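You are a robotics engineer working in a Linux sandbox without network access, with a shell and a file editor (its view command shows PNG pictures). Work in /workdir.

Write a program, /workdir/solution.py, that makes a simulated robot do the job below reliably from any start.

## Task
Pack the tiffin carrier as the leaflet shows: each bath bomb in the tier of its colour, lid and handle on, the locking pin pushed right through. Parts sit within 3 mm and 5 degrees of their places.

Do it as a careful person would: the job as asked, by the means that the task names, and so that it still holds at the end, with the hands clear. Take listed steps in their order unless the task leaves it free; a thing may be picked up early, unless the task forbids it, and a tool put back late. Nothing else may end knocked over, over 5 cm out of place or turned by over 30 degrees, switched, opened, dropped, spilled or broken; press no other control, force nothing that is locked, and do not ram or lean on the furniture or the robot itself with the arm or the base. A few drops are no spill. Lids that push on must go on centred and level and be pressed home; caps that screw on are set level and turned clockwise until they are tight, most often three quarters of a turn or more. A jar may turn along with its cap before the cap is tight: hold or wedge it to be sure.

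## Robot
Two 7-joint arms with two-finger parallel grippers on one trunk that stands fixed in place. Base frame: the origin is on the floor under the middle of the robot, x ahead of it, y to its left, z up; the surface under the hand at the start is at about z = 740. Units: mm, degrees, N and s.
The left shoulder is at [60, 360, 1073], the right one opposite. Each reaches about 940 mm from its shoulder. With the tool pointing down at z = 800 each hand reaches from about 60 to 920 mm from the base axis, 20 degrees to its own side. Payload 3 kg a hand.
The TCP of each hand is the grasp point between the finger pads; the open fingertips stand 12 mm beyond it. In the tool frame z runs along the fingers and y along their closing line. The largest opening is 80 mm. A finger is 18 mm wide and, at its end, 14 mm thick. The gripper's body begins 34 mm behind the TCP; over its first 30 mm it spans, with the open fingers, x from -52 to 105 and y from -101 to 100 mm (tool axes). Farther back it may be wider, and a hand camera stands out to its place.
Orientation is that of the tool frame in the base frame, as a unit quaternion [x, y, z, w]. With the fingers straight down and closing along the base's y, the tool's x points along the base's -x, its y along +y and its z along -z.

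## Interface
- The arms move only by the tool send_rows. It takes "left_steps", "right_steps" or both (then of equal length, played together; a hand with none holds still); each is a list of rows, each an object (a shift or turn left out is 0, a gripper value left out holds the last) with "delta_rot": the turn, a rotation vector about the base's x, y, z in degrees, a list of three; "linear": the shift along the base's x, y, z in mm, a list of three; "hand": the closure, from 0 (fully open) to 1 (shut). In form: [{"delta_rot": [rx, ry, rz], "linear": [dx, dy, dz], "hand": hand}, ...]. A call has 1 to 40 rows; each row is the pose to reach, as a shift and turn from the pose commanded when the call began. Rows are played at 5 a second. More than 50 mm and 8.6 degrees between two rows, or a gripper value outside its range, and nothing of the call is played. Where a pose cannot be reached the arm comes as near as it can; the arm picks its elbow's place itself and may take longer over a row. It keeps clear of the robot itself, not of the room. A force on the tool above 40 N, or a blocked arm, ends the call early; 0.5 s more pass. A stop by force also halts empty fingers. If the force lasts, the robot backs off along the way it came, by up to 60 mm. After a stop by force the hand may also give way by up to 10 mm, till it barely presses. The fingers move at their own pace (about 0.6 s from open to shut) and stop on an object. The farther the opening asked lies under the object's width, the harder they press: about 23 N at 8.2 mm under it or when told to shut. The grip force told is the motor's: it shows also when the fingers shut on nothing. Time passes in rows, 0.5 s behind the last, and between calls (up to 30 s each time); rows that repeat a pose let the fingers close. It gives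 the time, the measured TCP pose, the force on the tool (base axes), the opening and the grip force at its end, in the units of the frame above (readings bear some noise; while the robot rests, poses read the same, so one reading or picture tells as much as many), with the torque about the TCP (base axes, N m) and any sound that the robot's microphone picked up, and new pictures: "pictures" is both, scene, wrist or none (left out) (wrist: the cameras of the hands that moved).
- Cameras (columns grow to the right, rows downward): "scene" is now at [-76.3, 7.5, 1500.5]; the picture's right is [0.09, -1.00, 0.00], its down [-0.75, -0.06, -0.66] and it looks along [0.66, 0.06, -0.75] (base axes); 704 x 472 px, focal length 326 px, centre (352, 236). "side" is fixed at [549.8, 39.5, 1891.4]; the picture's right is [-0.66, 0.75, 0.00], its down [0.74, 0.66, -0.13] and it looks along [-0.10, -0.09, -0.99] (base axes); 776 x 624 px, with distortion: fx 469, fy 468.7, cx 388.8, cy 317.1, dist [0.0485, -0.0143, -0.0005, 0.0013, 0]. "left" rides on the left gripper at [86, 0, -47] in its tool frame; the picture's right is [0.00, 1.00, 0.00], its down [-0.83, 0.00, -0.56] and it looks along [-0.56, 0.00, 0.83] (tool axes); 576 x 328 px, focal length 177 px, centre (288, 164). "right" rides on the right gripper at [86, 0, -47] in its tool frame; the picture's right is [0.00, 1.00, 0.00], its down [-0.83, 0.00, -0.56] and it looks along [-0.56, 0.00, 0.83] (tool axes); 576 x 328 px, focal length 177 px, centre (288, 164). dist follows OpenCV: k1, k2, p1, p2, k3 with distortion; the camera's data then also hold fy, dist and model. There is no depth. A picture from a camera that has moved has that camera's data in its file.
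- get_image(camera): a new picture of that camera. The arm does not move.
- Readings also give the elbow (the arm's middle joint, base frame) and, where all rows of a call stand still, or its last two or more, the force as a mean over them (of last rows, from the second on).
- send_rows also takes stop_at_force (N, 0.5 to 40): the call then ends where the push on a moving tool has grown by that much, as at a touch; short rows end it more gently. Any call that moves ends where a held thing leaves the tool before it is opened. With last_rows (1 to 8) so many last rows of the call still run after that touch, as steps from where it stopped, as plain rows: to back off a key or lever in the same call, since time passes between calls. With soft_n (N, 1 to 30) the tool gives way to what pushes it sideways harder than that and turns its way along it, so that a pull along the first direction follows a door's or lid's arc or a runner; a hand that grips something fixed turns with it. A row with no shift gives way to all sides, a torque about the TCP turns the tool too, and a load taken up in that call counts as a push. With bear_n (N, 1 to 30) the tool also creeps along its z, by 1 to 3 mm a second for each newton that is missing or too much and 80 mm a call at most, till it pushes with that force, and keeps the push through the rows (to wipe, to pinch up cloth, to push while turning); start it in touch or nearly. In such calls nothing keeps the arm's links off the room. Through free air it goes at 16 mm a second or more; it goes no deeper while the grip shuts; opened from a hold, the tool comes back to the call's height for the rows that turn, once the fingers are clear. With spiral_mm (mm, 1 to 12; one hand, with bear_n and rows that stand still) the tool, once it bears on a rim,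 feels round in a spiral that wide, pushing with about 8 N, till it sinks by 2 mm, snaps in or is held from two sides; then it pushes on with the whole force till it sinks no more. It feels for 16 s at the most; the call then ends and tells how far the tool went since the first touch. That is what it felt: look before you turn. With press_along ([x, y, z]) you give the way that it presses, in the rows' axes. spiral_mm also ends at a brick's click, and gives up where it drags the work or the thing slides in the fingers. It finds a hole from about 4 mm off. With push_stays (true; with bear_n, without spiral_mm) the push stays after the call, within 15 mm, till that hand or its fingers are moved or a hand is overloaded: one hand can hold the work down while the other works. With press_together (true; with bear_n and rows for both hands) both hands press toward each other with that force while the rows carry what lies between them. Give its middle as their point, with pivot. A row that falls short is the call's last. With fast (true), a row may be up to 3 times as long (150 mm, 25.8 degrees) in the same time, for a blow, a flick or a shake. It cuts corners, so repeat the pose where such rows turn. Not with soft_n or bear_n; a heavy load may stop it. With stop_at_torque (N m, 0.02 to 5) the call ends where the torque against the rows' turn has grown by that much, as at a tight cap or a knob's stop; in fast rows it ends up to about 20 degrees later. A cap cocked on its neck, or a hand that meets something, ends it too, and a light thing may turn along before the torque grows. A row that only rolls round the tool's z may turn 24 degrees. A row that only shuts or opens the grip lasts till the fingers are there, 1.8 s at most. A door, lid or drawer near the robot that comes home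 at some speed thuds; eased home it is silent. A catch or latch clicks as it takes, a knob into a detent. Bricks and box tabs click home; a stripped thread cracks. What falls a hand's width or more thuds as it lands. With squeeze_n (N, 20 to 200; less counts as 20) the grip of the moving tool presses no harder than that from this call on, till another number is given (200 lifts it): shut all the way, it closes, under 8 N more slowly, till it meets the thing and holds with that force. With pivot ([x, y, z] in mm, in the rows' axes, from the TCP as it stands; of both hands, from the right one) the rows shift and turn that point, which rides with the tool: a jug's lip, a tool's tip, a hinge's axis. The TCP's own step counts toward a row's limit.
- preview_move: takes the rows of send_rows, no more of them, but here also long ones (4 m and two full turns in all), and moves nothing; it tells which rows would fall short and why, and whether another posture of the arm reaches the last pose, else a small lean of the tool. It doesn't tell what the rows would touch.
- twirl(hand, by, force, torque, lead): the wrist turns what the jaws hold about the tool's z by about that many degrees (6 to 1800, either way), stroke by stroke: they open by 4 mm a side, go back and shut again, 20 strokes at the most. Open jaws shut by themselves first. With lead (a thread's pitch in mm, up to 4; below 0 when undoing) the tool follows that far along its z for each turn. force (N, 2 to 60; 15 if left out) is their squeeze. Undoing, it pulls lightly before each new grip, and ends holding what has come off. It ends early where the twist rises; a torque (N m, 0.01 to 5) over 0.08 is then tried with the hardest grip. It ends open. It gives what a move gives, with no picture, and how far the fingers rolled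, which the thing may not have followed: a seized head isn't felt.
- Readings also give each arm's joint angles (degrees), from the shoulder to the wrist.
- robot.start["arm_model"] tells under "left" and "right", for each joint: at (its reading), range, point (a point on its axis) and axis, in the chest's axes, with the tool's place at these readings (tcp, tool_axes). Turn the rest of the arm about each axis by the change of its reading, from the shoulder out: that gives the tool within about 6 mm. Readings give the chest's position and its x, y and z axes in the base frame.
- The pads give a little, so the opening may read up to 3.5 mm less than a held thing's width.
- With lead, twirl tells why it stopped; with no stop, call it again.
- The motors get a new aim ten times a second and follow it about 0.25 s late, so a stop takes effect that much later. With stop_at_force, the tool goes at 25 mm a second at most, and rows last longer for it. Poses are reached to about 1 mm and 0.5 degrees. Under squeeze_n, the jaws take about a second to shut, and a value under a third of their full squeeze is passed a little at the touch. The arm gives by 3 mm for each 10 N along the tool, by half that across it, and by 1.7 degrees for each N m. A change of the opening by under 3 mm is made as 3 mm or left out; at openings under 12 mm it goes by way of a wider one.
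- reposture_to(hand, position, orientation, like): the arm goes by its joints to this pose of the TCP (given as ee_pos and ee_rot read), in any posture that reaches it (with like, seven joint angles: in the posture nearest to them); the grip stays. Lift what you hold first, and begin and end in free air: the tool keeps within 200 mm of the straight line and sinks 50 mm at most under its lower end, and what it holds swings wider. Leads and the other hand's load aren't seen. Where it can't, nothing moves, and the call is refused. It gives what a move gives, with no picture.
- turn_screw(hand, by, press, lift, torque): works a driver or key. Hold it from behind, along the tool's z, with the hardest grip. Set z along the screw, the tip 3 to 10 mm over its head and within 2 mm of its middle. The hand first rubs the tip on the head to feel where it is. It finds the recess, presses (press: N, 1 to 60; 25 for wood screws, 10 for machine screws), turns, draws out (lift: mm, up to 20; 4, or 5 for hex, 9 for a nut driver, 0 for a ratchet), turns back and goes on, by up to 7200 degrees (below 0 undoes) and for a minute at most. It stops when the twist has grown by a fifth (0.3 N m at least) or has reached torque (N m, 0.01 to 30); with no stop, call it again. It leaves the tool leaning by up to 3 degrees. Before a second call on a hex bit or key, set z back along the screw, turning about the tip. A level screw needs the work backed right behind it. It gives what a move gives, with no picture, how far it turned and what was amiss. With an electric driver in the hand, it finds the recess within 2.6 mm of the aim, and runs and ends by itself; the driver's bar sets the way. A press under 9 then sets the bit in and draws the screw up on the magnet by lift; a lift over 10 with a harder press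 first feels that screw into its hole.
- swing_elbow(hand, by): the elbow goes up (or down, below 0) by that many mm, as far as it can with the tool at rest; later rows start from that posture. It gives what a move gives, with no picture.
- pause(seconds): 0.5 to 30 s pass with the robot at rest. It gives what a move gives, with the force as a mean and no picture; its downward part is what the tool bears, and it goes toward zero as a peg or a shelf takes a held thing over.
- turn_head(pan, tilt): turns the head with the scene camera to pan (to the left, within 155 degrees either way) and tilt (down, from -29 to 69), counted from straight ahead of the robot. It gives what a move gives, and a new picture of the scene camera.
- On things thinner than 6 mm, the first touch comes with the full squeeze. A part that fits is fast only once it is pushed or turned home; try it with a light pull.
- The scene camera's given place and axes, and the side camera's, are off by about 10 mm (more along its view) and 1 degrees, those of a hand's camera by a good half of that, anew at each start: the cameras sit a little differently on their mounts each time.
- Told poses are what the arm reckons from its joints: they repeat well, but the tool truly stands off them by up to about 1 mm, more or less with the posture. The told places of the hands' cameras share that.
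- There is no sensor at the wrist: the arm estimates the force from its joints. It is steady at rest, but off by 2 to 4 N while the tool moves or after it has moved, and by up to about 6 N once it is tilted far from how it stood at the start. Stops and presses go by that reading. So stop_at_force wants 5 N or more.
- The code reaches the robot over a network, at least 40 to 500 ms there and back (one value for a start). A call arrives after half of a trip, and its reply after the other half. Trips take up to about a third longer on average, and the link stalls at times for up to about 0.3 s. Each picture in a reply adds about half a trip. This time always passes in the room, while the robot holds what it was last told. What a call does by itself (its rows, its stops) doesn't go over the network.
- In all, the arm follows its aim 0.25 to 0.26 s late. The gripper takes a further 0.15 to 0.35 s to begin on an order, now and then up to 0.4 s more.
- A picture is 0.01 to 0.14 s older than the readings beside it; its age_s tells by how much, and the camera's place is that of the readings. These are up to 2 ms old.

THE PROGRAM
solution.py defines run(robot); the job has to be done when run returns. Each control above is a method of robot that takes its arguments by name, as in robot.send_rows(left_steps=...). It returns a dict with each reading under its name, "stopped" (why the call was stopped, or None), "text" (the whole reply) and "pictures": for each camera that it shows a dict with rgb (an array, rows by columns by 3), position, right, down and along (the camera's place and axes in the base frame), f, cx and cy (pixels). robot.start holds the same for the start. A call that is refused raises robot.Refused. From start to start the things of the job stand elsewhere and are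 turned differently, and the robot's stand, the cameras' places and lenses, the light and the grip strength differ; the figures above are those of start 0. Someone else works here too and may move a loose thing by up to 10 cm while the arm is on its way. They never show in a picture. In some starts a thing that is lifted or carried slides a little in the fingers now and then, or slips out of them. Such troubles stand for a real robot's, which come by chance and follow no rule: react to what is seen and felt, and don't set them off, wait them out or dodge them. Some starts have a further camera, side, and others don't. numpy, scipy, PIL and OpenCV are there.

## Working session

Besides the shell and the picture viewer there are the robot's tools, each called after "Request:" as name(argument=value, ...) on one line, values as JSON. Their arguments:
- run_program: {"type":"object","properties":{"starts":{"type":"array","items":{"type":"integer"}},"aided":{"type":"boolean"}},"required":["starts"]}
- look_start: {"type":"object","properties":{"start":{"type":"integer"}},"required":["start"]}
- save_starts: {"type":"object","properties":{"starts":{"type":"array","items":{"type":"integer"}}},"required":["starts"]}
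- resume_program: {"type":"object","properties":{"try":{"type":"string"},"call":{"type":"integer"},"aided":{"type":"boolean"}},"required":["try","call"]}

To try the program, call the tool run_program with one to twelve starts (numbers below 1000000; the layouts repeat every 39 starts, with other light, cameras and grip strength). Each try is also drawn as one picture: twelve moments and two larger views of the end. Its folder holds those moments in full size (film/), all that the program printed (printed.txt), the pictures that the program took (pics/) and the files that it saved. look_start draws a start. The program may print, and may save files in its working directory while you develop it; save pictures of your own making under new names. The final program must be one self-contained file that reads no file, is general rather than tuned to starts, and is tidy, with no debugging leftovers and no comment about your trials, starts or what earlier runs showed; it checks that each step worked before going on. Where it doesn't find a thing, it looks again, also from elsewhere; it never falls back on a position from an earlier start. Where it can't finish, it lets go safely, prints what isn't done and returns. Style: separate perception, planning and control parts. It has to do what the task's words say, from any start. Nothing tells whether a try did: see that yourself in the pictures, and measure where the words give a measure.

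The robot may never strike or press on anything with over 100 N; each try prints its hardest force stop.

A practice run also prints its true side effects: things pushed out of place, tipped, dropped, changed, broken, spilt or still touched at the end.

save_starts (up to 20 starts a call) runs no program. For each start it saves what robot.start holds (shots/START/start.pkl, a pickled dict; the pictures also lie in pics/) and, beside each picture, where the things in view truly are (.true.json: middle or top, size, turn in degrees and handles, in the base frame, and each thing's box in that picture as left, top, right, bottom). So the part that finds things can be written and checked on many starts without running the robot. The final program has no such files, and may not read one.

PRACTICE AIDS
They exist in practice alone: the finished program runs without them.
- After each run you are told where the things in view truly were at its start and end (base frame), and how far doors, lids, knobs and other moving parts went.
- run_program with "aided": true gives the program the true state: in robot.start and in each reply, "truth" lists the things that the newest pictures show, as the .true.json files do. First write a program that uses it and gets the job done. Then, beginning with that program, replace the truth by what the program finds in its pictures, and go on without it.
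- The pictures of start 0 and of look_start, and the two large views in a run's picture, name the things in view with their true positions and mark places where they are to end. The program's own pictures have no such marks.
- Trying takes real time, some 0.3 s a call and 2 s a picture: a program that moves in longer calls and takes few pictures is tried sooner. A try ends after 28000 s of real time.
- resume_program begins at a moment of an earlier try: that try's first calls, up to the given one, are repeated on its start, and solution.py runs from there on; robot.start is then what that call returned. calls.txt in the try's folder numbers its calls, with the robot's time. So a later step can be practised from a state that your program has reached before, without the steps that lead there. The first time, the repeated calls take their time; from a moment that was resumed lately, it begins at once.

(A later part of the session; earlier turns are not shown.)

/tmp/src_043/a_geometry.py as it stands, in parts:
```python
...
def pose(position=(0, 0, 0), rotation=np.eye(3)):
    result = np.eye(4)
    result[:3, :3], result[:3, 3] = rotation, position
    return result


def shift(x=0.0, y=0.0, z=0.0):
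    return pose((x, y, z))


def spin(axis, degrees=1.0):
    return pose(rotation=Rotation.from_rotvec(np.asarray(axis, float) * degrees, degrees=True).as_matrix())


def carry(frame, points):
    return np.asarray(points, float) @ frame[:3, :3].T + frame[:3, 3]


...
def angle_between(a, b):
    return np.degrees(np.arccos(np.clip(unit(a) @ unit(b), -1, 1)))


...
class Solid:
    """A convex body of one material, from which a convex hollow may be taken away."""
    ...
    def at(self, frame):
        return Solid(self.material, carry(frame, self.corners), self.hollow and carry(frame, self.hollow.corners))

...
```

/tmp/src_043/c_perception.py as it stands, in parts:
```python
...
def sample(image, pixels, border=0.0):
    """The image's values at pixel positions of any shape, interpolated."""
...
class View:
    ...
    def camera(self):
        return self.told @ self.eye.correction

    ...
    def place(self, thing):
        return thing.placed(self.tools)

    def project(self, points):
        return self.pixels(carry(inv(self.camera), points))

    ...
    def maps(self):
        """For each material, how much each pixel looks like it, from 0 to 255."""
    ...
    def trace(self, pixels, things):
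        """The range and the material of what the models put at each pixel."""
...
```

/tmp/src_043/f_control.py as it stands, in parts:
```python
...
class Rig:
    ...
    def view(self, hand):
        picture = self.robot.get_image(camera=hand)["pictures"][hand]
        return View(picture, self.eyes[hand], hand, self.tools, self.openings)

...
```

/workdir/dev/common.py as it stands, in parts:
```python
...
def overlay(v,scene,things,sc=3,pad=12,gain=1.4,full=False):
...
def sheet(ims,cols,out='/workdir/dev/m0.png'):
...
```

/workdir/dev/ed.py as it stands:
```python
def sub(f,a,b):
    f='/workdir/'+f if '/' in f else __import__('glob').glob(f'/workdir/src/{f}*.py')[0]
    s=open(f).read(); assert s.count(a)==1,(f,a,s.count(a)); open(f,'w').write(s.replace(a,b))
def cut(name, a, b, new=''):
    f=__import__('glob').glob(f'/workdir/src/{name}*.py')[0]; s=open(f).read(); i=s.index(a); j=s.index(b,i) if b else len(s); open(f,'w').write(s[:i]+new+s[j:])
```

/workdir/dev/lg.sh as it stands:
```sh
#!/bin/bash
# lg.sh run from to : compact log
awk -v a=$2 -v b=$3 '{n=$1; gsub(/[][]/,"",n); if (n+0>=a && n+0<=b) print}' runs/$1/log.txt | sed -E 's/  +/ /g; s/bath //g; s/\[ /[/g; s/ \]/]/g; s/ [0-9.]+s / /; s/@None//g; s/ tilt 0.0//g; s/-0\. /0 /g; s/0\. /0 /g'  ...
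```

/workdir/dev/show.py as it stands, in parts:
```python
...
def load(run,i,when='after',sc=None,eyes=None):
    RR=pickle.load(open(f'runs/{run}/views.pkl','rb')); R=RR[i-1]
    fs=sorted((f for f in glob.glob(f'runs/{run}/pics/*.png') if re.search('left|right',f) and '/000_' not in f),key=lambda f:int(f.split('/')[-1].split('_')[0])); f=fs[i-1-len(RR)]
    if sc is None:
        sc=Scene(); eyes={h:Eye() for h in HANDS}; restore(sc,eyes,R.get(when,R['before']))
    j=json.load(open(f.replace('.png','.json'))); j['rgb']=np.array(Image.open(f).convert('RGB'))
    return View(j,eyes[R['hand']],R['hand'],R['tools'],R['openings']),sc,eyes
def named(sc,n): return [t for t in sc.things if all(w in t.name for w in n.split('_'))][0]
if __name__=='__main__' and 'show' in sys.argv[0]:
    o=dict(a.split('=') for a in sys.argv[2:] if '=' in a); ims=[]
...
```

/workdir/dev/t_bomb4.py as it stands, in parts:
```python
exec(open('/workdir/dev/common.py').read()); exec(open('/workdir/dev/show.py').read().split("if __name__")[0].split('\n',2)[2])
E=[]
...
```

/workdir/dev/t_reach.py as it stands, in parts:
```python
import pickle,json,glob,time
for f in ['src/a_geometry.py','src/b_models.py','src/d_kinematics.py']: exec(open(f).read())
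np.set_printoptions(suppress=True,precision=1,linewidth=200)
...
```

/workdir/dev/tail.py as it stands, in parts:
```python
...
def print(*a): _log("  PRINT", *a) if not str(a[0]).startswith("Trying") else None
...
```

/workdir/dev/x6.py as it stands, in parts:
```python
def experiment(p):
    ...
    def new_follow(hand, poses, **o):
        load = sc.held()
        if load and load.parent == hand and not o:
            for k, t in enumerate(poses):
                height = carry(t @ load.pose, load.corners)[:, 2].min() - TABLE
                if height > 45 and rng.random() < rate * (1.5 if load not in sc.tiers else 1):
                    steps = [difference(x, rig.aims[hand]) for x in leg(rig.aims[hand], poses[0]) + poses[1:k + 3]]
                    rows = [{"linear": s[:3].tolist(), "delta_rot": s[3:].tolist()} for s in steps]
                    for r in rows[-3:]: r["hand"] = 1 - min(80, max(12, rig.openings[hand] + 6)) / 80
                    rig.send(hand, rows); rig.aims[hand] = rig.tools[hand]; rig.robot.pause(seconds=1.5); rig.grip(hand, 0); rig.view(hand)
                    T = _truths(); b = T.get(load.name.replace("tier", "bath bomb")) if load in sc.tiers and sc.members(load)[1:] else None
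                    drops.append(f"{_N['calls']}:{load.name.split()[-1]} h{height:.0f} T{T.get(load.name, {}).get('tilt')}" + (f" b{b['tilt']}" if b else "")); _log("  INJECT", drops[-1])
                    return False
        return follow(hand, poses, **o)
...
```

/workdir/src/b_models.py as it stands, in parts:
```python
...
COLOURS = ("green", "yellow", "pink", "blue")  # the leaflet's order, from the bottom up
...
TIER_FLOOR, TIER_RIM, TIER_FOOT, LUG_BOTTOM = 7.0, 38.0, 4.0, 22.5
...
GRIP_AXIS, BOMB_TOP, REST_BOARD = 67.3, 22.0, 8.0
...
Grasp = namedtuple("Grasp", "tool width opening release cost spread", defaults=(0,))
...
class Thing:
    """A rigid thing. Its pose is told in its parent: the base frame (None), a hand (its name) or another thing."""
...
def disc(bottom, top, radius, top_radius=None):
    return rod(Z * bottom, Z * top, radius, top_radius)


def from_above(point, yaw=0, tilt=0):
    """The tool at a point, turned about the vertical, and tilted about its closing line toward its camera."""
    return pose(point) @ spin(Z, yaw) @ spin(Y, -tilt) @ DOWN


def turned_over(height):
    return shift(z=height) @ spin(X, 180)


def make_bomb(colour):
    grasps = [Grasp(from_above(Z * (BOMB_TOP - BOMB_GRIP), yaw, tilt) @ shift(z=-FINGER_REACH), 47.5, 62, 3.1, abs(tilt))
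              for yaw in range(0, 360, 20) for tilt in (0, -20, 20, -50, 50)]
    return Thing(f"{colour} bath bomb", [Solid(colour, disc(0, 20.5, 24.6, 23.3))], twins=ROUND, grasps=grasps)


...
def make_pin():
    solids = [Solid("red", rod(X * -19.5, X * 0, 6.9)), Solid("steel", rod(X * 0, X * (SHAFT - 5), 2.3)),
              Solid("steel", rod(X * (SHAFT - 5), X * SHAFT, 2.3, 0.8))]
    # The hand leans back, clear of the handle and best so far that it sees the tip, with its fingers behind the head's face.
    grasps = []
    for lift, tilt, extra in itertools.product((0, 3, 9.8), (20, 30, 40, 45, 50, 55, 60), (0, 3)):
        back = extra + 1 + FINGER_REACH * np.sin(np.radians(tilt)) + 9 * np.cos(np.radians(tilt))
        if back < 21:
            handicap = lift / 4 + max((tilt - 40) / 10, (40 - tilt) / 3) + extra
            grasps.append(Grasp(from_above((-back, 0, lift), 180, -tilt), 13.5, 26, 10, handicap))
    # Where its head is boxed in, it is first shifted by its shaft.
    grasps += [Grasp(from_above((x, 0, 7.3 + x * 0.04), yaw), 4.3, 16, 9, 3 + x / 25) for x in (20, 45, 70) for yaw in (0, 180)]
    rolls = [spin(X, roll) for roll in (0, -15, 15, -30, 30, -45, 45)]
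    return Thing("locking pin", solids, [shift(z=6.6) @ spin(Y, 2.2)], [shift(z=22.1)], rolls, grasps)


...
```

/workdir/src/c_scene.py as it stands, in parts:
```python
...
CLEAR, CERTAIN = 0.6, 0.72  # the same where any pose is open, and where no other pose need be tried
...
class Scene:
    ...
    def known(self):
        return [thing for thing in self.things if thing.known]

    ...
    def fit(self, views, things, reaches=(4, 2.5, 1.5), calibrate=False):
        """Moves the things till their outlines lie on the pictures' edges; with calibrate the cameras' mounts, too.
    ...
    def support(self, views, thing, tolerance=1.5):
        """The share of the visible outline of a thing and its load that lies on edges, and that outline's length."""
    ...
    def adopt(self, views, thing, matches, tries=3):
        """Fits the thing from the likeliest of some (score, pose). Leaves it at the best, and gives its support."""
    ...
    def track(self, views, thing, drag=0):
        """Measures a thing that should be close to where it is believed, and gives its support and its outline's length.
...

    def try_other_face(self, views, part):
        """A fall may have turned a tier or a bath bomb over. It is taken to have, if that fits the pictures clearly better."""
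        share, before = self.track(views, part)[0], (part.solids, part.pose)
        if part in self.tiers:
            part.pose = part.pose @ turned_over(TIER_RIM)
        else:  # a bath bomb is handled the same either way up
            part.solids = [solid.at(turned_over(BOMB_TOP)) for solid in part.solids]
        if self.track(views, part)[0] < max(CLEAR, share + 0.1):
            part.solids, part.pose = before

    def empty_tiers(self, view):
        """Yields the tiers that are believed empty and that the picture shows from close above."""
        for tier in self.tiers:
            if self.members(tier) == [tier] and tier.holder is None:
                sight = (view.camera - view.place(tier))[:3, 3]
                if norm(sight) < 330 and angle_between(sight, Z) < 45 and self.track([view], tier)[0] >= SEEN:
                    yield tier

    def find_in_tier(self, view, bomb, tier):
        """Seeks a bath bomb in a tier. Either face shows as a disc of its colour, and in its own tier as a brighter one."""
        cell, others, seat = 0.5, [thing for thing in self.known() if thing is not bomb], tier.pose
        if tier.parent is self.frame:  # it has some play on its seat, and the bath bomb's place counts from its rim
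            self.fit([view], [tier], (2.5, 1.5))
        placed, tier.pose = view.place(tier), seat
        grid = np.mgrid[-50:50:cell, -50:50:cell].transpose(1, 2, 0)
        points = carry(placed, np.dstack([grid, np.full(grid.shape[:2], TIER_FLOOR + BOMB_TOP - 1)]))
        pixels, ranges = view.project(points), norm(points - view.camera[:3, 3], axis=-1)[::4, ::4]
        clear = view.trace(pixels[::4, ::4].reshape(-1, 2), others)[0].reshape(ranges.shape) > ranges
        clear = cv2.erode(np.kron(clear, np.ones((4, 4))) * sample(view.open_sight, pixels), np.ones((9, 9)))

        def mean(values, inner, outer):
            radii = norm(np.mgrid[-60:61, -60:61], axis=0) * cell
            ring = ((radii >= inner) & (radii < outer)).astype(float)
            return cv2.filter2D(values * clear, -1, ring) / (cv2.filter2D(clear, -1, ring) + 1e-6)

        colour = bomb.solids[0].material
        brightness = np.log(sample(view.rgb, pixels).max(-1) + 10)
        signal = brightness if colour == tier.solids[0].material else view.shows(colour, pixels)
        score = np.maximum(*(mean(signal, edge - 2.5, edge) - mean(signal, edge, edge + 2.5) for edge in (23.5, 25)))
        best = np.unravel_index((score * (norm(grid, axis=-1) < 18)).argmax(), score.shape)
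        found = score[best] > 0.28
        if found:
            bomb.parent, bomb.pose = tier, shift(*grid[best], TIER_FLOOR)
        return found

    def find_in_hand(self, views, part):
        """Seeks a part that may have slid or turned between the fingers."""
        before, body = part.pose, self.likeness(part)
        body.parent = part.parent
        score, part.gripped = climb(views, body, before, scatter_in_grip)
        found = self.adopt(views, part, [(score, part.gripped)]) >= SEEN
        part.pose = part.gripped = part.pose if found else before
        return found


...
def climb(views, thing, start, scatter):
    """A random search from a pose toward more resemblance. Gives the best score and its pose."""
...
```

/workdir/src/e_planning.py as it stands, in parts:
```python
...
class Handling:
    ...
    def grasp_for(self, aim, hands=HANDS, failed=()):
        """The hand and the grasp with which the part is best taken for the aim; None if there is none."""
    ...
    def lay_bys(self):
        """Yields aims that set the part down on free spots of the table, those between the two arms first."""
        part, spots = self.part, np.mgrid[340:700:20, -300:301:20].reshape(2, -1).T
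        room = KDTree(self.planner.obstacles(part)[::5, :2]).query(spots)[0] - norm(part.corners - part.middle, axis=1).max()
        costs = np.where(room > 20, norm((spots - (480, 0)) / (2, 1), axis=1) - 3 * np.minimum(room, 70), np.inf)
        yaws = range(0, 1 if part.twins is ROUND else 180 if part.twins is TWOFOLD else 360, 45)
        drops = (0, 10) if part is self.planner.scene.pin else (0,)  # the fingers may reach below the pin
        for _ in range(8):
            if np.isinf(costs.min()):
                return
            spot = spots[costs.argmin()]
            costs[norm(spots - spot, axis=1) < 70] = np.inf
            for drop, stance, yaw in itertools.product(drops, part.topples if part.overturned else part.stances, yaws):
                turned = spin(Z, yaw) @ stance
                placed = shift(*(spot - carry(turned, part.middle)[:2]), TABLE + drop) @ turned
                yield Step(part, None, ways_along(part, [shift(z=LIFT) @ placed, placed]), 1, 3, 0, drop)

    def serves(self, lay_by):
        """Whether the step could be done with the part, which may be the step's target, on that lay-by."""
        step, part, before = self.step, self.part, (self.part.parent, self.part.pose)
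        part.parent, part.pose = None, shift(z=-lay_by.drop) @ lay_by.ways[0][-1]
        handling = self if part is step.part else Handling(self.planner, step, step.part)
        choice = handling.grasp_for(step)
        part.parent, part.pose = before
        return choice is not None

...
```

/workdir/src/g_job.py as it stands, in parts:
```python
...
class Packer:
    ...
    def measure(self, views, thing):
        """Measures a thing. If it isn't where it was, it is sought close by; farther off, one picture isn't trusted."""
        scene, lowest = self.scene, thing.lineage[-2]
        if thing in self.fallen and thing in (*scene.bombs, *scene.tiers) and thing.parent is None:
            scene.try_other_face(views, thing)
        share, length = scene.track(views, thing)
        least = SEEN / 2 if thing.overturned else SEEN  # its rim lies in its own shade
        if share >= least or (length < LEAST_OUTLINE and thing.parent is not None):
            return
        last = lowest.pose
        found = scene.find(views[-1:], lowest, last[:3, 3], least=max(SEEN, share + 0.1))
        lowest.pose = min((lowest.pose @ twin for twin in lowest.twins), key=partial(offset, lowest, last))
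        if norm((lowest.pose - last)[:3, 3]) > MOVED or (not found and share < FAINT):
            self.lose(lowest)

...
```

```bash
cd /workdir && grep -H "TRUEMOVE leaflet" runs/04*/log.txt runs/05*/log.txt | cut -c1-60; cat > /tmp/e.py <<'EOF'
exec(open('dev/ed.py').read())
sub('e_planning', '''        """Whether the step could be done with the part, which may be the step's target, on that lay-by."""''',
 '''        """Whether the step could go on with the part, which may be the step's target, on that lay-by."""''')
sub('e_planning', '''        choice = handling.grasp_for(step)
''', '''        choice = handling.grasp_for(next(handling.lay_bys(), step) if step.part.parent is part else step)
''')
cut('c_scene', '    def try_other_face', '    def empty_tiers', '''    def reconsider(self, views, part):
        """A fall may have left a part leaning, or turned it over. It is taken to have, if that fits clearly better."""
        share = self.track(views, part)[0]
        best, trials = (max(CLEAR, share + 0.1), part.solids, part.pose), [(part.solids, shift(z=1) @ part.pose)]
        if part in self.tiers:
            trials.append((part.solids, part.pose @ turned_over(TIER_RIM)))
        if part in self.bombs:  # it is handled the same either way up
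            trials.append(([solid.at(turned_over(BOMB_TOP)) for solid in part.solids], part.pose))
        for part.solids, part.pose in trials:
            best = max(best, (self.track(views, part)[0], part.solids, part.pose), key=lambda trial: trial[0])
        _, part.solids, part.pose = best

''')
sub('g_job', '''        if thing in self.fallen and thing in (*scene.bombs, *scene.tiers) and thing.parent is None:
            scene.try_other_face(views, thing)
''', '''        if thing in self.fallen and thing.parent is None and not thing.perches:
            scene.reconsider(views, thing)
''')
EOF
python /tmp/e.py; cat dev/common.py | head -20
cat > dev/t_lean.py <<'EOF'
exec(open('/workdir/dev/show.py').read().split("if __name__")[0])
np.set_printoptions(precision=1,suppress=True,linewidth=200)
# all close views of fallen things on the table in the given runs
for run in sys.argv[1:]:
  for d in sorted(glob.glob(f'runs/{run}*')):
    r=d[5:]; RR=pickle.load(open(d+'/views.pkl','rb')); n=Counter()
    for R in RR:
        st=R['before']
        for name in st.get('fallen',[]):
            if st['things'][name][0]!='None' or name in('handle','locking pin') or name not in R['truth'] or n[name]>=3: continue
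            P=st['things'][name][1]; T=R['truth'][name]
            if norm(P[:2,3]-T['centre'][:2])>8 or norm(R['tools'][R['hand']][:3,3]-T['centre'])>100: continue
            if R['openings'][R['hand']]<5: continue
            try: v,sc,_=load(r,R['index'],'before')
            except Exception as e: continue
            t=[x for x in sc.things if x.name==name][0]; n[name]+=1
            s0=sc.track([v],t)[0]; p0=t.pose; t.pose=shift(z=1)@p0; s1=sc.track([v],t)[0]
            c=carry(t.pose,t.middle); tl=angle_between(t.pose[:3,2],Z)
            t.pose=p0; sc.reconsider([v],t)
            print(r[4:],R['index'],name.replace('bath ',''),'T',T['tilt'],'%.2f %.2f'%(s0,s1),'lean %.1f'%tl,c-T['centre'],'->','level' if t.level else 'LEANS')
EOF
python dev/t_lean.py 053 052 047 2>&1 | tail -70
```

```text
runs/040_start1/log.txt:[101]   TRUEMOVE leaflet [789.  44. 
runs/041_start1/log.txt:[106]   TRUEMOVE leaflet [789.  44. 
runs/053_start160/log.txt:[113]   TRUEMOVE leaflet [803.   2
import sys,glob,json,pickle,time,os,re
os.environ.setdefault('OMP_NUM_THREADS','1'); os.environ.setdefault('OPENBLAS_NUM_THREADS','1')
for f in sorted(glob.glob('/workdir/src/[a-f]_*.py')): exec(compile(open(f).read(),f,'exec'))
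from PIL import Image, ImageDraw
cv2.setNumThreads(1)
np.set_printoptions(suppress=True,linewidth=200,precision=2)
MOUNT0=pose((85.8,0,-47.7),np.array([[0,1,0],[-0.8263,0,-0.5632],[-0.5632,0,0.8263]]).T)
def LV(f,eyes,opening=80):
    j=json.load(open(f.replace('.png','.json'))); j['rgb']=np.array(Image.open(f).convert('RGB')); h='left' if 'left' in f else 'right'
    v=View(j,eyes[h],h,{},{h:opening}); v.tools[h]=v.told@inv(MOUNT0); v.name=f; return v
def truth(s):
    T={}
    for f in glob.glob(f'/workdir/shots/{s%39}/pics/*.true.json'):
        for t in json.load(open(f))['things']: T[t['name'].replace('tiffin ','')]=t
    return T
def summary(thing,placed):
    c=carry(placed,(thing.corners.min(0)+thing.corners.max(0))/2); return c,bearing(placed[:,0]),angle_between(placed[:3,2],Z)
def overlay(v,scene,things,sc=3,pad=12,gain=1.4,full=False):
    cs=[Contour(v,t,scene.known()) for t in things if t.known]; cs=[c for c in cs if len(c)]
    im=cv2.resize(np.clip(v.rgb*gain,0,255).astype(np.uint8),None,fx=sc,fy=sc,interpolation=cv2.INTER_CUBIC); A=[]
start160 33 green tier T 0 0.82 0.84 lean 1.1 [-1.  -0.3 -0.4] -> level
start160 48 green tier T 0 0.83 0.84 lean 0.8 [-0.9 -0.1  0. ] -> level
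start160 49 green tier T 0 0.81 0.81 lean 0.5 [-0.8 -0.6 -0.4] -> level
start160 103 blue bomb T 0 0.85 0.88 lean 1.1 [-0.6 -1.3  0.7] -> level
start160 104 blue bomb T 0 0.90 0.88 lean 2.2 [-0.9 -0.9  0.4] -> level
start160 108 blue bomb T 0 0.90 0.93 lean 1.6 [-1.  -0.   0.7] -> level
start161 60 pink bomb T 0 0.89 0.90 lean 1.1 [-0.1  0.7  0.1] -> level
start161 61 pink bomb T 0 0.88 0.89 lean 2.3 [ 0.1  0.9 -0. ] -> level
start161 74 pink tier T 0 0.80 0.79 lean 0.2 [ 0.3 -0.1  0.2] -> level
start161 75 pink tier T 0 0.79 0.81 lean 0.1 [ 0.2 -0.   0.1] -> level
start162 27 green bomb T 0 0.89 0.93 lean 2.2 [-0.6 -0.   0. ] -> level
start162 28 green bomb T 0 0.86 0.89 lean 2.1 [-0.8 -0.4 -0.3] -> level
start162 58 yellow tier T 0 0.80 0.81 lean 0.0 [-0.2 -0.1 -0.8] -> LEANS
start162 59 yellow tier T 0 0.77 0.78 lean 0.3 [-0.2 -0.  -0.6] -> LEANS
start162 60 yellow tier T 0 0.78 0.78 lean 0.2 [-0.1 -0.3 -1.1] -> LEANS
start163 91 blue tier T 18 0.83 0.83 lean 18.0 [ 0.6 -0.3 -0.2] -> LEANS
start163 92 blue tier T 18 0.91 0.91 lean 18.5 [ 0.  -0.7  0.5] -> LEANS
start163 93 blue tier T 18 0.86 0.86 lean 18.1 [-0.2 -0.7  0.5] -> LEANS
start164 54 green tier T 7 0.42 0.88 lean 5.2 [ 0.1 -0.1 -0.4] -> LEANS
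start164 55 green tier T 7 0.41 0.88 lean 5.2 [ 0.3 -0.  -0.4] -> LEANS
start164 56 green tier T 7 0.50 0.88 lean 6.6 [ 0.  -0.3 -0.5] -> LEANS
start164 116 pink bomb T 0 0.86 0.90 lean 1.9 [-0.3  0.1 -0.1] -> level
start164 117 pink bomb T 0 0.79 0.85 lean 2.1 [-0.1 -0.1 -0.2] -> level
start164 128 pink tier T 0 0.87 0.88 lean 0.4 [ 0.   0.1 -0.1] -> level
start164 129 pink tier T 0 0.83 0.84 lean 0.2 [-0.   0.2 -0.3] -> level
start164 130 pink tier T 0 0.77 0.78 lean 0.3 [ 0.3  0.1 -0.8] -> level
start164 135 pink bomb T 0 0.90 0.90 lean 0.9 [-0.6  0.2  0.1] -> level
start164 164 blue bomb T 0 0.91 0.93 lean 0.0 [-0.4  0.6  0.4] -> level
start164 165 blue bomb T 0 0.86 0.92 lean 1.4 [0.1 0.1 0.1] -> level
start164 166 blue bomb T 0 0.79 0.84 lean 1.9 [-0.   0.1  0.1] -> level
start165 31 green bomb T 180 0.74 0.73 lean 0.5 [ 0.7 -1.2  0.4] -> level
start165 32 green bomb T 180 0.76 0.81 lean 1.6 [ 0.7 -0.8  0.4] -> level
start165 33 green bomb T 180 0.75 0.82 lean 1.2 [ 1.  -0.6  0.3] -> level
start166 33 green tier T 4 0.74 0.92 lean 3.7 [ 0.1 -0.8 -0.9] -> LEANS
start166 48 green tier T 4 0.51 0.85 lean 3.8 [-0.  -0.3 -0.6] -> LEANS
start166 49 green tier T 4 0.50 0.81 lean 3.6 [ 0.2 -0.4 -0.4] -> LEANS
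start166 89 yellow tier T 0 0.95 0.91 lean 0.2 [ 0.1 -0.9  0.8] -> level
start166 90 yellow tier T 0 0.94 0.91 lean 0.2 [ 0.3 -1.1 -0.5] -> level
start166 91 yellow tier T 0 0.95 0.93 lean 0.2 [ 0.1 -1.1 -0.8] -> level
start167 39 green tier T 0 0.82 0.80 lean 0.1 [-0.2  0.3 -0.2] -> level
start167 40 green tier T 0 0.84 0.84 lean 0.3 [-0.1  0.2 -0.3] -> level
start167 41 green tier T 0 0.83 0.83 lean 0.1 [-0.1 -0.1 -0.6] -> level
start167 118 pink tier T 14 0.84 0.84 lean 14.2 [ 0.1 -1.1  1.1] -> LEANS
start167 119 pink tier T 14 0.86 0.86 lean 14.1 [ 0.1 -1.2  0.6] -> LEANS
start167 120 pink tier T 14 0.81 0.82 lean 14.3 [ 0.3 -1.1  0.6] -> LEANS
start167 183 lid T 0 0.96 0.96 lean 0.3 [0.2 0.1 0. ] -> LEANS
start167 184 lid T 0 0.93 0.93 lean 0.3 [ 0.4  0.4 -0.1] -> LEANS
start167 189 lid T 0 0.95 0.91 lean 0.7 [-0.3  0.9  0.3] -> level
start168 45 yellow bomb T 0 0.81 0.88 lean 2.0 [0.4 0.1 0.3] -> level
start168 46 yellow bomb T 0 0.83 0.92 lean 1.6 [0.3 0.3 0.4] -> level
start152 31 green tier T 0 0.92 0.93 lean 0.5 [0.3 0.3 0. ] -> level
start152 32 green tier T 0 0.90 0.90 lean 0.0 [ 0.2  0.5 -0.2] -> level
start152 33 green tier T 0 0.88 0.88 lean 0.2 [ 0.2  0.7 -0.1] -> level
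start153 89 blue tier T 0 0.80 0.80 lean 0.4 [-0.5 -0.9 -0.3] -> level
start153 90 blue tier T 0 0.73 0.70 lean 0.2 [-1.1 -0.3 -1. ] -> level
start153 91 blue tier T 0 0.74 0.76 lean 0.5 [-1.1 -0.3 -1.2] -> level
start156 84 blue tier T 159 0.79 0.81 lean 21.0 [-0.5  0.6 -3. ] -> LEANS
start127 60 pink bomb T 0 0.82 0.87 lean 1.5 [-0.6  0.2  0.2] -> level
start127 61 pink bomb T 0 0.80 0.83 lean 1.8 [-0.4  0.7  0.1] -> level
start127 64 pink bomb T 0 0.82 0.82 lean 1.1 [-0.6  0.4  0.2] -> level
start143 49 yellow tier T 0 0.81 0.83 lean 0.7 [ 0.6  0.2 -0.4] -> level
start143 50 yellow tier T 0 0.87 0.85 lean 0.4 [-0.   0.4 -0.3] -> level
start143 51 yellow tier T 0 0.87 0.84 lean 0.7 [ 0.3  0.2 -0.5] -> level
start143 81 pink tier T 0 0.77 0.78 lean 0.3 [ 0.7  1.  -0.6] -> level
start143 82 pink tier T 0 0.65 0.79 lean 0.8 [ 0.9  1.1 -0.8] -> LEANS
start143 83 pink tier T 0 0.83 0.82 lean 0.4 [-0.1  1.2 -0.3] -> level
```

```bash
cd /workdir && F='slide True\|cpu\|elbow\|left \[\|reposture\|route\| go \|align\| at \|SOUND\|track\|ADVANCE'; dev/lg.sh 053_start165 140 215 "$F" 170 | head -40; echo; dev/lg.sh 053_start169 180 250 "$F" 170 | head -40
```

```text
[142] pic [38] green bomb [336.6 89. 740.] yaw -16.5 sup 0.88/64 ERR [-0.4 1. -0.8] T180
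[144] pic [38, 39] green bomb [336.4 88.7 740.] yaw -17.0 sup 0.93/136 ERR [-0.6 0.7 -0.8] T180
[146] grip left 0 -> 47.6 22.7
[148] pic [40] green bomb@left slip [0 0.4 0.2 0.3 1.2 0.] sup 0.90/58 ERR [-0.9 0.8 -0.6] T180
[152] grip left 0 -> 0.0 18.3
[153] INJECT 153:bomb h66 T90
[153] LOSE green bomb {'name': 'green bomb', 'centre': [460.0, 269.0, 771.0], 'size': [49.0, 49.0, 22.0], 'yaw': -30.0, 'tilt': 90, 'foot_top_z': [742.0, 800.0]}
[153] TROUBLE the green bomb has left the fingers
[155] in_tier 42 yellow tier False [507.5 342.7] ERR [47.5 73.7 -20.8] T90
[155] in_tier 42 blue tier False [507.5 342.7] ERR [47.5 73.7 -20.8] T90
[157] in_tier 43 yellow tier True [-12. 3.] ERR [-1.4 -1.3 -13.8] T90
[158] grip left 44 -> 44.2 0.0
[160] pic [44] yellow tier [469.2 261.6 740.] yaw -15.8 sup 0.56/174 ERR [0.2 0.6 0.] 0.2
[160] in_tier 44 yellow tier False [-12. 3.] ERR [-1.6 -1.3 -13.8] T90
[160] LOSE green bomb {'name': 'green bomb', 'centre': [460.0, 269.0, 771.0], 'size': [49.0, 49.0, 22.0], 'yaw': -30.0, 'tilt': 90, 'foot_top_z': [742.0, 800.0]}
[160] TROUBLE the green bomb isn't in its tier
[162] in_tier 45 yellow tier True [-4. 10.5] ERR [8.3 3.2 -13.8] T90
[163] grip left 44 -> 44.2 0.1
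[167] pic [46] yellow tier [469.5 261.9 740.] yaw -16.1 sup 0.66/182 ERR [0.5 0.9 0.] -0.1
[167] in_tier 46 yellow tier True [-8. -6.5] ERR [0 -11.1 -13.8] T90
[167] TROUBLE the green bomb has moved
[168] grip left 44 -> 44.2 0.1
[171] pic [47] yellow tier [468.8 261.2 740.] yaw -16.0 sup 0.61/176 ERR [-0.2 0.2 0.] -0.0
[171] in_tier 47 yellow tier True [-0.5 11.5] ERR [11.4 3.4 -13.8] T90
[171] TROUBLE the green bomb has moved
[172] grip right 44 -> 44.0 0.0
[182] pic [48] yellow tier [468.3 260.3 740.] yaw -16.0 sup 0.63/194 ERR [-0.7 -0.7 0.] -0.0
[182] in_tier 48 yellow tier True [-9.5 2.5] ERR [-0.1 -3.6 -13.8] T90
[182] TROUBLE the green bomb has moved
[183] grip left 44 -> 44.2 0.1
[189] pic [49] yellow tier [469.1 261.5 740.] yaw -15.7 sup 0.54/172 ERR [0.1 0.5 0.] 0.3
[189] in_tier 49 yellow tier False [-9.5 2.5] ERR [0.6 -2.5 -13.8] T90
[189] LOSE green bomb {'name': 'green bomb', 'centre': [460.0, 269.0, 771.0], 'size': [49.0, 49.0, 22.0], 'yaw': -30.0, 'tilt': 90, 'foot_top_z': [742.0, 800.0]}
[189] TROUBLE the green bomb isn't in its tier
[191] in_tier 50 yellow tier True [-4. 10.5] ERR [8.2 3.1 -13.8] T90
[192] grip left 44 -> 44.2 0.0
[196] pic [51] yellow tier [469.5 261.8 740.] yaw -16.2 sup 0.66/185 ERR [0.5 0.8 0.] -0.2
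[196] in_tier 51 yellow tier True [-8. -6.5] ERR [0 -11.2 -13.8] T90
[196] TROUBLE the green bomb has moved
[197] grip left 44 -> 44.2 0.0

[180] pic [39, 40] blue tier [378.8 276.9 740.] yaw 101.8 sup 0.62/394 ERR [-0.2 -0.1 0.] -0.2
[182] grip left 51.4 -> 51.5 0.1
[184] grip left 0 -> 45.3 44.3
[186] FIND_IN_HAND green bomb False
[186] pic [41] green bomb@left slip [0 0 0.4 0 0 -0.] sup 0.00/54 ERR [8.7 0.9 -1.] T180
[190] grip left 0 -> 0.0 31.6
[191] INJECT 191:bomb h61 T180
[191] LOSE green bomb {'name': 'green bomb', 'centre': [319.0, 71.0, 789.0], 'size': [49.0, 49.0, 22.0], 'yaw': -111.0, 'tilt': 180, 'foot_top_z': [778.0, 800.0]}
[191] TROUBLE the green bomb has left the fingers
[194] in_tier 43 yellow tier True [-8. 11.] ERR [29.2 4.7 -31.8] T180
[195] grip left 44 -> 44.2 0.2
[198] pic [44] yellow tier [356.8 86.3 740.] yaw 104.2 sup 0.57/192 ERR [-0.2 0.3 0.] -0.8
[198] in_tier 44 yellow tier False [-8. 11.] ERR [29.1 4.9 -31.8] T180
[198] LOSE green bomb {'name': 'green bomb', 'centre': [319.0, 71.0, 789.0], 'size': [49.0, 49.0, 22.0], 'yaw': -111.0, 'tilt': 180, 'foot_top_z': [778.0, 800.0]}
[198] TROUBLE the green bomb isn't in its tier
[201] in_tier 45 yellow tier True [6.5 12.] ERR [24.5 18.5 -31.8] T180
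[202] grip left 44 -> 44.2 0.1
[204] pic [46] yellow tier [356.9 86.2 740.] yaw 104.6 sup 0.53/162 ERR [-0.1 0.2 0.] -0.4
[204] in_tier 46 yellow tier False [6.5 12.] ERR [24.6 18.5 -31.8] T180
[204] LOSE green bomb {'name': 'green bomb', 'centre': [319.0, 71.0, 789.0], 'size': [49.0, 49.0, 22.0], 'yaw': -111.0, 'tilt': 180, 'foot_top_z': [778.0, 800.0]}
[204] TROUBLE the green bomb isn't in its tier
[208] in_tier 47 yellow tier True [-2. 12.5] ERR [26.3 10 -31.8] T180
[209] grip left 44 -> 44.2 0.0
[213] pic [48] yellow tier [356.6 85.9 740.] yaw 104.5 sup 0.49/160 ERR [-0.4 -0.1 0.] -0.5
[213] in_tier 48 yellow tier True [6.5 10.5] ERR [25.8 18.6 -31.8] T180
[213] TROUBLE the green bomb has moved
[214] grip left 44 -> 44.2 0.0
[216] pic [49] yellow tier [356.7 86.2 740.] yaw 104.7 sup 0.54/168 ERR [-0.3 0.2 0.] -0.3
[216] in_tier 49 yellow tier False [6.5 10.5] ERR [25.9 18.9 -31.8] T180
[216] LOSE green bomb {'name': 'green bomb', 'centre': [319.0, 71.0, 789.0], 'size': [49.0, 49.0, 22.0], 'yaw': -111.0, 'tilt': 180, 'foot_top_z': [778.0, 800.0]}
[216] TROUBLE the green bomb isn't in its tier
[219] in_tier 50 yellow tier True [-2.5 12.5] ERR [26.4 9.5 -31.8] T180
[220] grip left 44 -> 44.2 0.0
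[223] pic [51] yellow tier [356.8 86.7 740.] yaw 104.2 sup 0.58/189 ERR [-0.2 0.7 0.] -0.8
[223] in_tier 51 yellow tier False [-2.5 12.5] ERR [26.3 10.2 -31.8] T180
[223] LOSE green bomb {'name': 'green bomb', 'centre': [319.0, 71.0, 789.0], 'size': [49.0, 49.0, 22.0], 'yaw': -111.0, 'tilt': 180, 'foot_top_z': [778.0, 800.0]}
[223] TROUBLE the green bomb isn't in its tier
[226] in_tier 52 yellow tier True [5.5 12.] ERR [24.6 17.5 -31.8] T180
[227] grip left 44 -> 44.2 0.1
[230] pic [53] yellow tier [356.8 86.1 740.] yaw 104.6 sup 0.53/158 ERR [-0.2 0.1 0.] -0.4
```

```bash
cd /workdir && F='slide True\|cpu\|elbow\|left \[\|reposture\|route\| go \|align\| at \|SOUND\|track\|ADVANCE'; dev/lg.sh 053_start169 60 186 "$F" 150 | grep -v "grip " | head -48; python dev/show.py 053_start169 39 40 41 44 sc=1.2 cols=2 full=1
```

```text
[67] survey [1.2 -7.9 -10 0 0.4 -0.2] [1.7 1.5 10.3 -0.4 0.5 -0.2] 
[73] pic [21] green bomb [401. -34.4 740.] yaw 87.0 sup 0.91/61 ERR [0 -0.4 -0.8]
[75] pic [21, 22] green bomb [401.1 -34.4 740.] yaw 88.0 sup 0.91/129 ERR [0.1 -0.4 -0.8]
[79] pic [23] green bomb@left slip [0.2 -0.1 0.2 0.1 0.1 0.] sup 0.87/57 ERR [-0.3 -1. -1.3]
[85] TRUEMOVE blue tier [383. 272. 759. 101. 0.] -> [381. 276. 759. 102. 0.] tool [434.9 275.1 817.7]
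[85] INJECT 85:bomb h56 T180
[85] LOSE green bomb {'name': 'green bomb', 'centre': [372.0, 282.0, 758.0], 'size': [49.0, 49.0, 22.0], 'yaw': -109.0, 'tilt': 180, 'foot_top_z': [74
[85] TROUBLE the green bomb has left the fingers
[88] in_tier 25 yellow tier False [434.8 275.3] ERR [62.8 -6.7 -7.8] T180
[88] in_tier 25 blue tier True [11. 7.] ERR [0 2.8 -0.8] T180
[99] pic [26] blue tier [381.4 274.9 740.] yaw 101.6 sup 0.69/228 ERR [0.4 -1.1 0.] -0.4
[99] in_tier 26 blue tier True [4. 4.5] ERR [4.2 -4.1 -0.8] T180
[99] TROUBLE the green bomb has moved
[103] pic [27] blue tier [381.9 275.1 740.] yaw 101.6 sup 0.61/228 ERR [0.9 -0.9 0.] -0.4
[103] in_tier 27 blue tier True [3. 1.] ERR [8.3 -4.2 -0.8] T180
[103] TROUBLE the green bomb has moved
[110] pic [28] blue tier [380.9 275.9 740.] yaw 101.8 sup 0.63/184 ERR [-0.1 -0.1 0.] -0.2
[110] in_tier 28 blue tier True [7. 7.] ERR [0.6 -0.7 -0.8] T180
[110] TROUBLE the green bomb has moved
[120] pic [29] blue tier [381.9 274.9 740.] yaw 101.8 sup 0.61/230 ERR [0.9 -1.1 0.] -0.2
[120] in_tier 29 blue tier True [9.5 10.] ERR [-1.9 0.2 -0.8] T180
[122] pic [29, 30] blue tier [382. 274.8 740.] yaw 101.9 sup 0.67/463 ERR [1. -1.2 0.] -0.1
[128] pic [31] green bomb@right slip [0.1 -0.1 -1. -1. 0.1 0.] sup 0.84/69 ERR [-0.2 0.4 -0.1] T180
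[133] INJECT 133:bomb h62 T180
[133] LOSE green bomb {'name': 'green bomb', 'centre': [363.0, 276.0, 758.0], 'size': [49.0, 49.0, 22.0], 'yaw': -110.0, 'tilt': 180, 'foot_top_z': [7
[133] TROUBLE the green bomb has left the fingers
[145] in_tier 34 yellow tier False [346.7 215.5] ERR [-16.3 -60.5 -7.8] T180
[145] in_tier 34 blue tier True [-5. 9.5] ERR [7.6 -6.3 -0.8] T180
[154] pic [35] blue tier [379.4 276.8 740.] yaw 101.7 sup 0.64/229 ERR [0.4 -0.2 0.] -0.3
[154] in_tier 35 blue tier True [5. 6.5] ERR [9. 4.4 -0.8] T180
[154] TROUBLE the green bomb has moved
[158] pic [36] blue tier [379.6 276. 740.] yaw 101.8 sup 0.65/228 ERR [0.6 -1. 0.] -0.2
[158] in_tier 36 blue tier True [-2.5 8.] ERR [9.3 -4.1 -0.8] T180
[158] TROUBLE the green bomb has moved
[163] pic [37] blue tier [378.3 276.1 740.] yaw 101.5 sup 0.61/219 ERR [-0.7 -0.9 0.] -0.5
[163] in_tier 37 blue tier True [2.5 13.5] ERR [1.6 -0.2 -0.8] T180
[163] TROUBLE the green bomb has moved
[168] pic [38] blue tier [379.7 276.4 740.] yaw 101.7 sup 0.66/230 ERR [0.7 -0.6 -0.] -0.3
[168] in_tier 38 blue tier True [0.5 6.] ERR [10.7 -0.3 -0.8] T180
[168] TROUBLE the green bomb has moved
[178] pic [39] blue tier [378.7 276.8 740.] yaw 101.8 sup 0.63/205 ERR [-0.3 -0.2 -0.] -0.2
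[178] in_tier 39 blue tier True [2. 5.5] ERR [10 1.6 -0.8] T180
[180] pic [39, 40] blue tier [378.8 276.9 740.] yaw 101.8 sup 0.62/394 ERR [-0.2 -0.1 0.] -0.2
[186] FIND_IN_HAND green bomb False
[186] pic [41] green bomb@left slip [0 0 0.4 0 0 -0.] sup 0.00/54 ERR [8.7 0.9 -1.] T180
```

View /workdir/dev/m0.png

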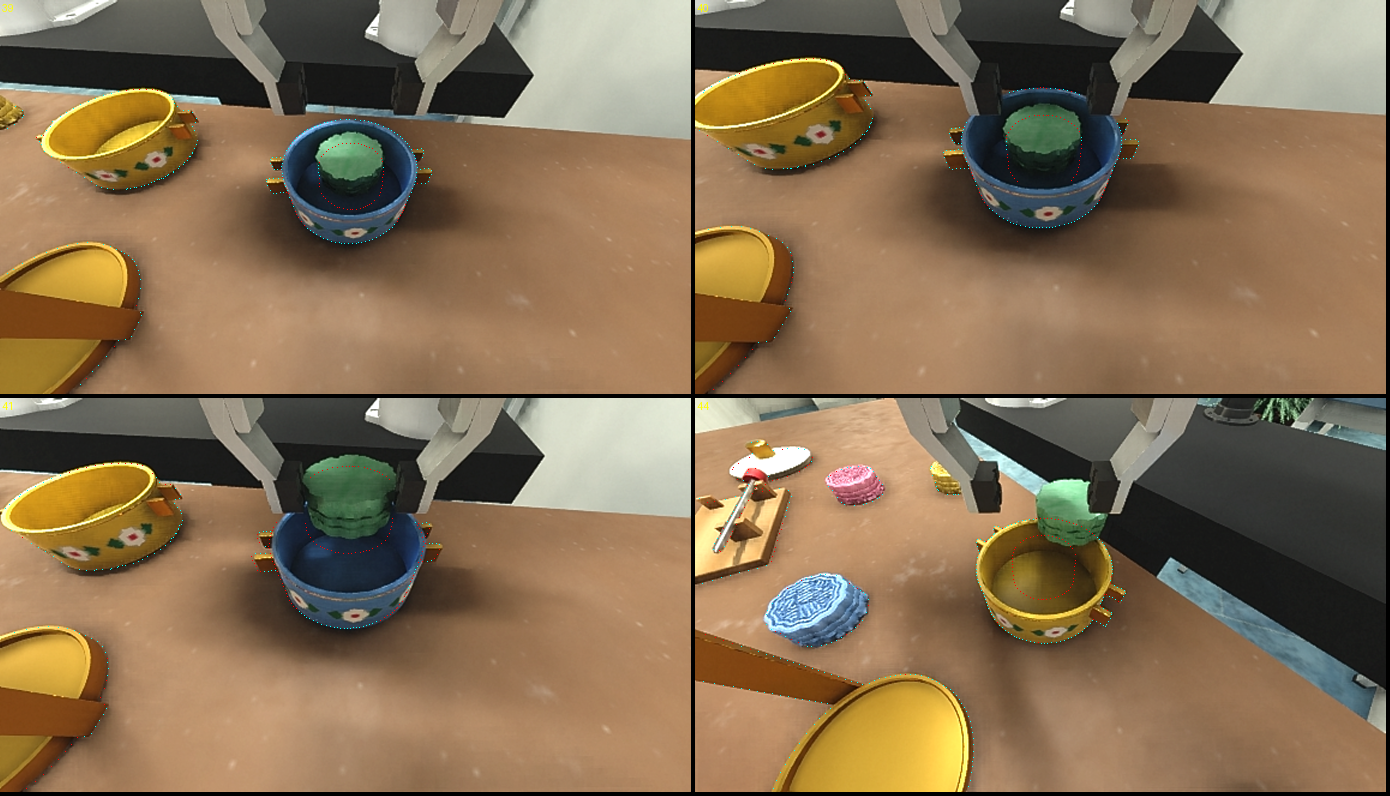

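```bash
cd /workdir && cat > /tmp/e.py <<'EOF'
exec(open('dev/ed.py').read())
cut('c_scene', '    def find_in_tier', '    def find_in_hand', '''    def find_in_tier(self, view, bomb, tier):
        """Seeks a bath bomb on a tier's floor: by its outline, or in its own tier, where it has none, by its brightness."""
        before = bomb.parent, bomb.pose
        bomb.parent, bomb.pose = tier, shift(z=TIER_FLOOR)
        if bomb.solids[0].material == tier.solids[0].material:
            found, bomb.pose = self.bright_disc(view, bomb, tier)
        else:
            found = self.adopt([view], bomb, [climb([view], bomb, bomb.pose, scatter_on_table)]) >= CLEAR
        if not found or norm(bomb.pose[:2, 3]) > 18:
            bomb.parent, bomb.pose = before
            return False
        return True

    def bright_disc(self, view, bomb, tier):
        """Whether a bath bomb's face stands out inside the tier, and its pose there."""
        cell, others, seat = 0.5, [thing for thing in self.known() if thing is not bomb], tier.pose
        if tier.parent is self.frame:  # it has some play on its seat, and the bath bomb's place counts from its rim
            self.fit([view], [tier], (2.5, 1.5))
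        placed, tier.pose = view.place(tier), seat
        grid = np.mgrid[-50:50:cell, -50:50:cell].transpose(1, 2, 0)
        points = carry(placed, np.dstack([grid, np.full(grid.shape[:2], TIER_FLOOR + BOMB_TOP - 1)]))
        pixels, ranges = view.project(points), norm(points - view.camera[:3, 3], axis=-1)[::4, ::4]
        clear = view.trace(pixels[::4, ::4].reshape(-1, 2), others)[0].reshape(ranges.shape) > ranges
        clear = cv2.erode(np.kron(clear, np.ones((4, 4))) * sample(view.open_sight, pixels), np.ones((9, 9)))
        brightness, radii = np.log(sample(view.rgb, pixels).max(-1) + 10), norm(np.mgrid[-60:61, -60:61], axis=0) * cell

        def mean(inner, outer):
            ring = ((radii >= inner) & (radii < outer)).astype(float)
            return cv2.filter2D(brightness * clear, -1, ring) / (cv2.filter2D(clear, -1, ring) + 1e-6)

        score = np.maximum(*(mean(edge - 2.5, edge) - mean(edge, edge + 2.5) for edge in (23.5, 25)))
        best = np.unravel_index((score * (norm(grid, axis=-1) < 18)).argmax(), score.shape)
        return score[best] > 0.28, shift(*grid[best], TIER_FLOOR)

''')
sub('b_models', '''    return Thing(f"{colour} bath bomb", [Solid(colour, disc(0, 20.5, 24.6, 23.3))], twins=ROUND, grasps=grasps)
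''', '''    # One that stands on its edge in a tier is taken by its faces, and stood aslant on the table.
    grasps += [Grasp(twin @ shift(z=BOMB_TOP / 2) @ spin(X, 90) @ from_above(Z * 21, yaw), BOMB_TOP, 36, 10, 0)
               for twin in ROUND for yaw in (0, 180)]
    topples = [shift(z=21) @ spin(Z, yaw) @ spin(Y, 57) for yaw in range(0, 360, 90)]
    solids = [Solid(colour, disc(0, 20.5, 24.6, 23.3))]
    return Thing(f"{colour} bath bomb", solids, twins=ROUND, grasps=grasps, topples=topples)
''')
sub('e_planning', '''            for drop, stance, yaw in itertools.product(drops, part.topples if part.overturned else part.stances, yaws):
''', '''            for drop, stance, yaw in itertools.product(drops, stances, yaws):
''')
sub('e_planning', '''        for _ in range(8):
            if np.isinf(costs.min()):
''', '''        stances = part.topples if part.overturned else (*part.stances, *part.topples)
        for _ in range(8):
            if np.isinf(costs.min()):
''')
EOF
python /tmp/e.py
cat > dev/t_foreign.py <<'EOF'
exec(open('/workdir/dev/show.py').read().split("if __name__")[0])
np.set_printoptions(precision=1,suppress=True,linewidth=200)
for d in sorted(glob.glob('runs/0[2-9]*')):
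    if not os.path.exists(d+'/log.txt'): continue
    n=0; RR=None
    for l in open(d+'/log.txt'):
        m=re.search(r'in_tier (\d+) (\w+) tier (True|False)',l)
        if not m: continue
        if RR is None:
            try: RR=pickle.load(open(d+'/views.pkl','rb'))
            except Exception: break
        i=int(m[1])
        if i>len(RR) or 'truth' not in RR[i-1]: continue
        T=RR[i-1]['truth']; t=T.get(m[2]+' tier')
        for c in COLOURS:
            b=T.get(c+' bath bomb')
            if c!=m[2] and b and t and norm(np.subtract(b['centre'],t['centre'])[:2])<50 and abs(b['centre'][2]-t['centre'][2])<32 and t['centre'][2]<761 and n<(14 if b['centre'][2]<760 else 4):
                try: v,sc,_=load(d[5:],i,'after')
                except Exception: continue
                bomb,tier=sc.bombs[COLOURS.index(c)],sc.tiers[COLOURS.index(m[2])]; n+=1
                r=sc.find_in_tier(v,bomb,tier)
                print(d[5:],i,c,m[2],'z',b['centre'][2],'T',b['tilt'],r,*([v.place(bomb)[:2,3]-b['centre'][:2],'%.2f'%sc.support([v],bomb,2)[0]] if r else []))
EOF
python dev/t_foreign.py 2>&1 | tail -60
```

```text
053_start165 25 green yellow z 758.0 T 180 True [ 1.6 -0.6] 0.80
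053_start165 26 green yellow z 758.0 T 180 True [ 1.4 -0.5] 0.70
053_start165 42 green yellow z 771.0 T 90 False
053_start165 43 green yellow z 771.0 T 90 False
053_start169 25 green blue z 758.0 T 180 True [1.1 2.4] 0.81
053_start169 26 green blue z 758.0 T 180 False
053_start169 27 green blue z 758.0 T 180 False
053_start169 28 green blue z 758.0 T 180 True [ 1.4 -1.6] 0.71
053_start169 29 green blue z 758.0 T 180 False
053_start169 34 green blue z 758.0 T 180 False
053_start169 35 green blue z 758.0 T 180 False
053_start169 36 green blue z 758.0 T 180 False
053_start169 37 green blue z 758.0 T 180 True [2.1 0.5] 0.60
053_start169 38 green blue z 758.0 T 180 False
053_start169 39 green blue z 758.0 T 180 False
```

```bash
cd /workdir && cat > /tmp/t.py <<'EOF'
exec(open('/workdir/dev/show.py').read().split("if __name__")[0])
ims=[]
for i in (26,27,29,35,39,41):
    v,sc,_=load('053_start169',i,'after'); bomb,tier=sc.bombs[0],sc.tiers[3]
    RR=pickle.load(open('runs/053_start169/views.pkl','rb')); b=RR[i-1]['truth']['green bath bomb']
    if i!=41:
        bomb.parent,bomb.pose=tier,shift(z=TIER_FLOOR)
        s,p=climb([v],bomb,bomb.pose,scatter_on_table); bomb.pose=p; e0=v.place(bomb)[:2,3]-b['centre'][:2]
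        sh=sc.adopt([v],bomb,[(s,p)]); print(i,round(s,2),e0,round(sh,2),v.place(bomb)[:2,3]-b['centre'][:2])
    else:
        s,p=climb([v],bomb,bomb.pose,scatter_in_grip); bomb.pose=bomb.gripped=p; print(s,v.place(bomb)[:2,3]-b['centre'][:2], sc.adopt([v],bomb,[(s,p)]))
    im=overlay(v,sc,[bomb],sc=3,full=True,gain=1.5).crop((700,100,1030,520))
    m=Image.fromarray(v.maps['green']).resize((576*3,328*3)).convert('RGB').crop((700,100,1030,520))
    ims+= [im,m]
sheet(ims,6)
EOF
python /tmp/t.py
```

```text
26 0.88 [-3.26  2.91] 0.54 [-1.3   2.51]
27 0.88 [-2.2   2.05] 0.49 [-0.92  2.09]
29 0.87 [-3.52  1.51] 0.53 [-1.66  1.54]
35 0.88 [-3.12 -3.02] 0.58 [-2.72 -1.3 ]
39 0.84 [-5.58 -1.08] 0.52 [-5.   -0.22]
1.0 [-4.44  2.4 ] 0.35714285714285715
```

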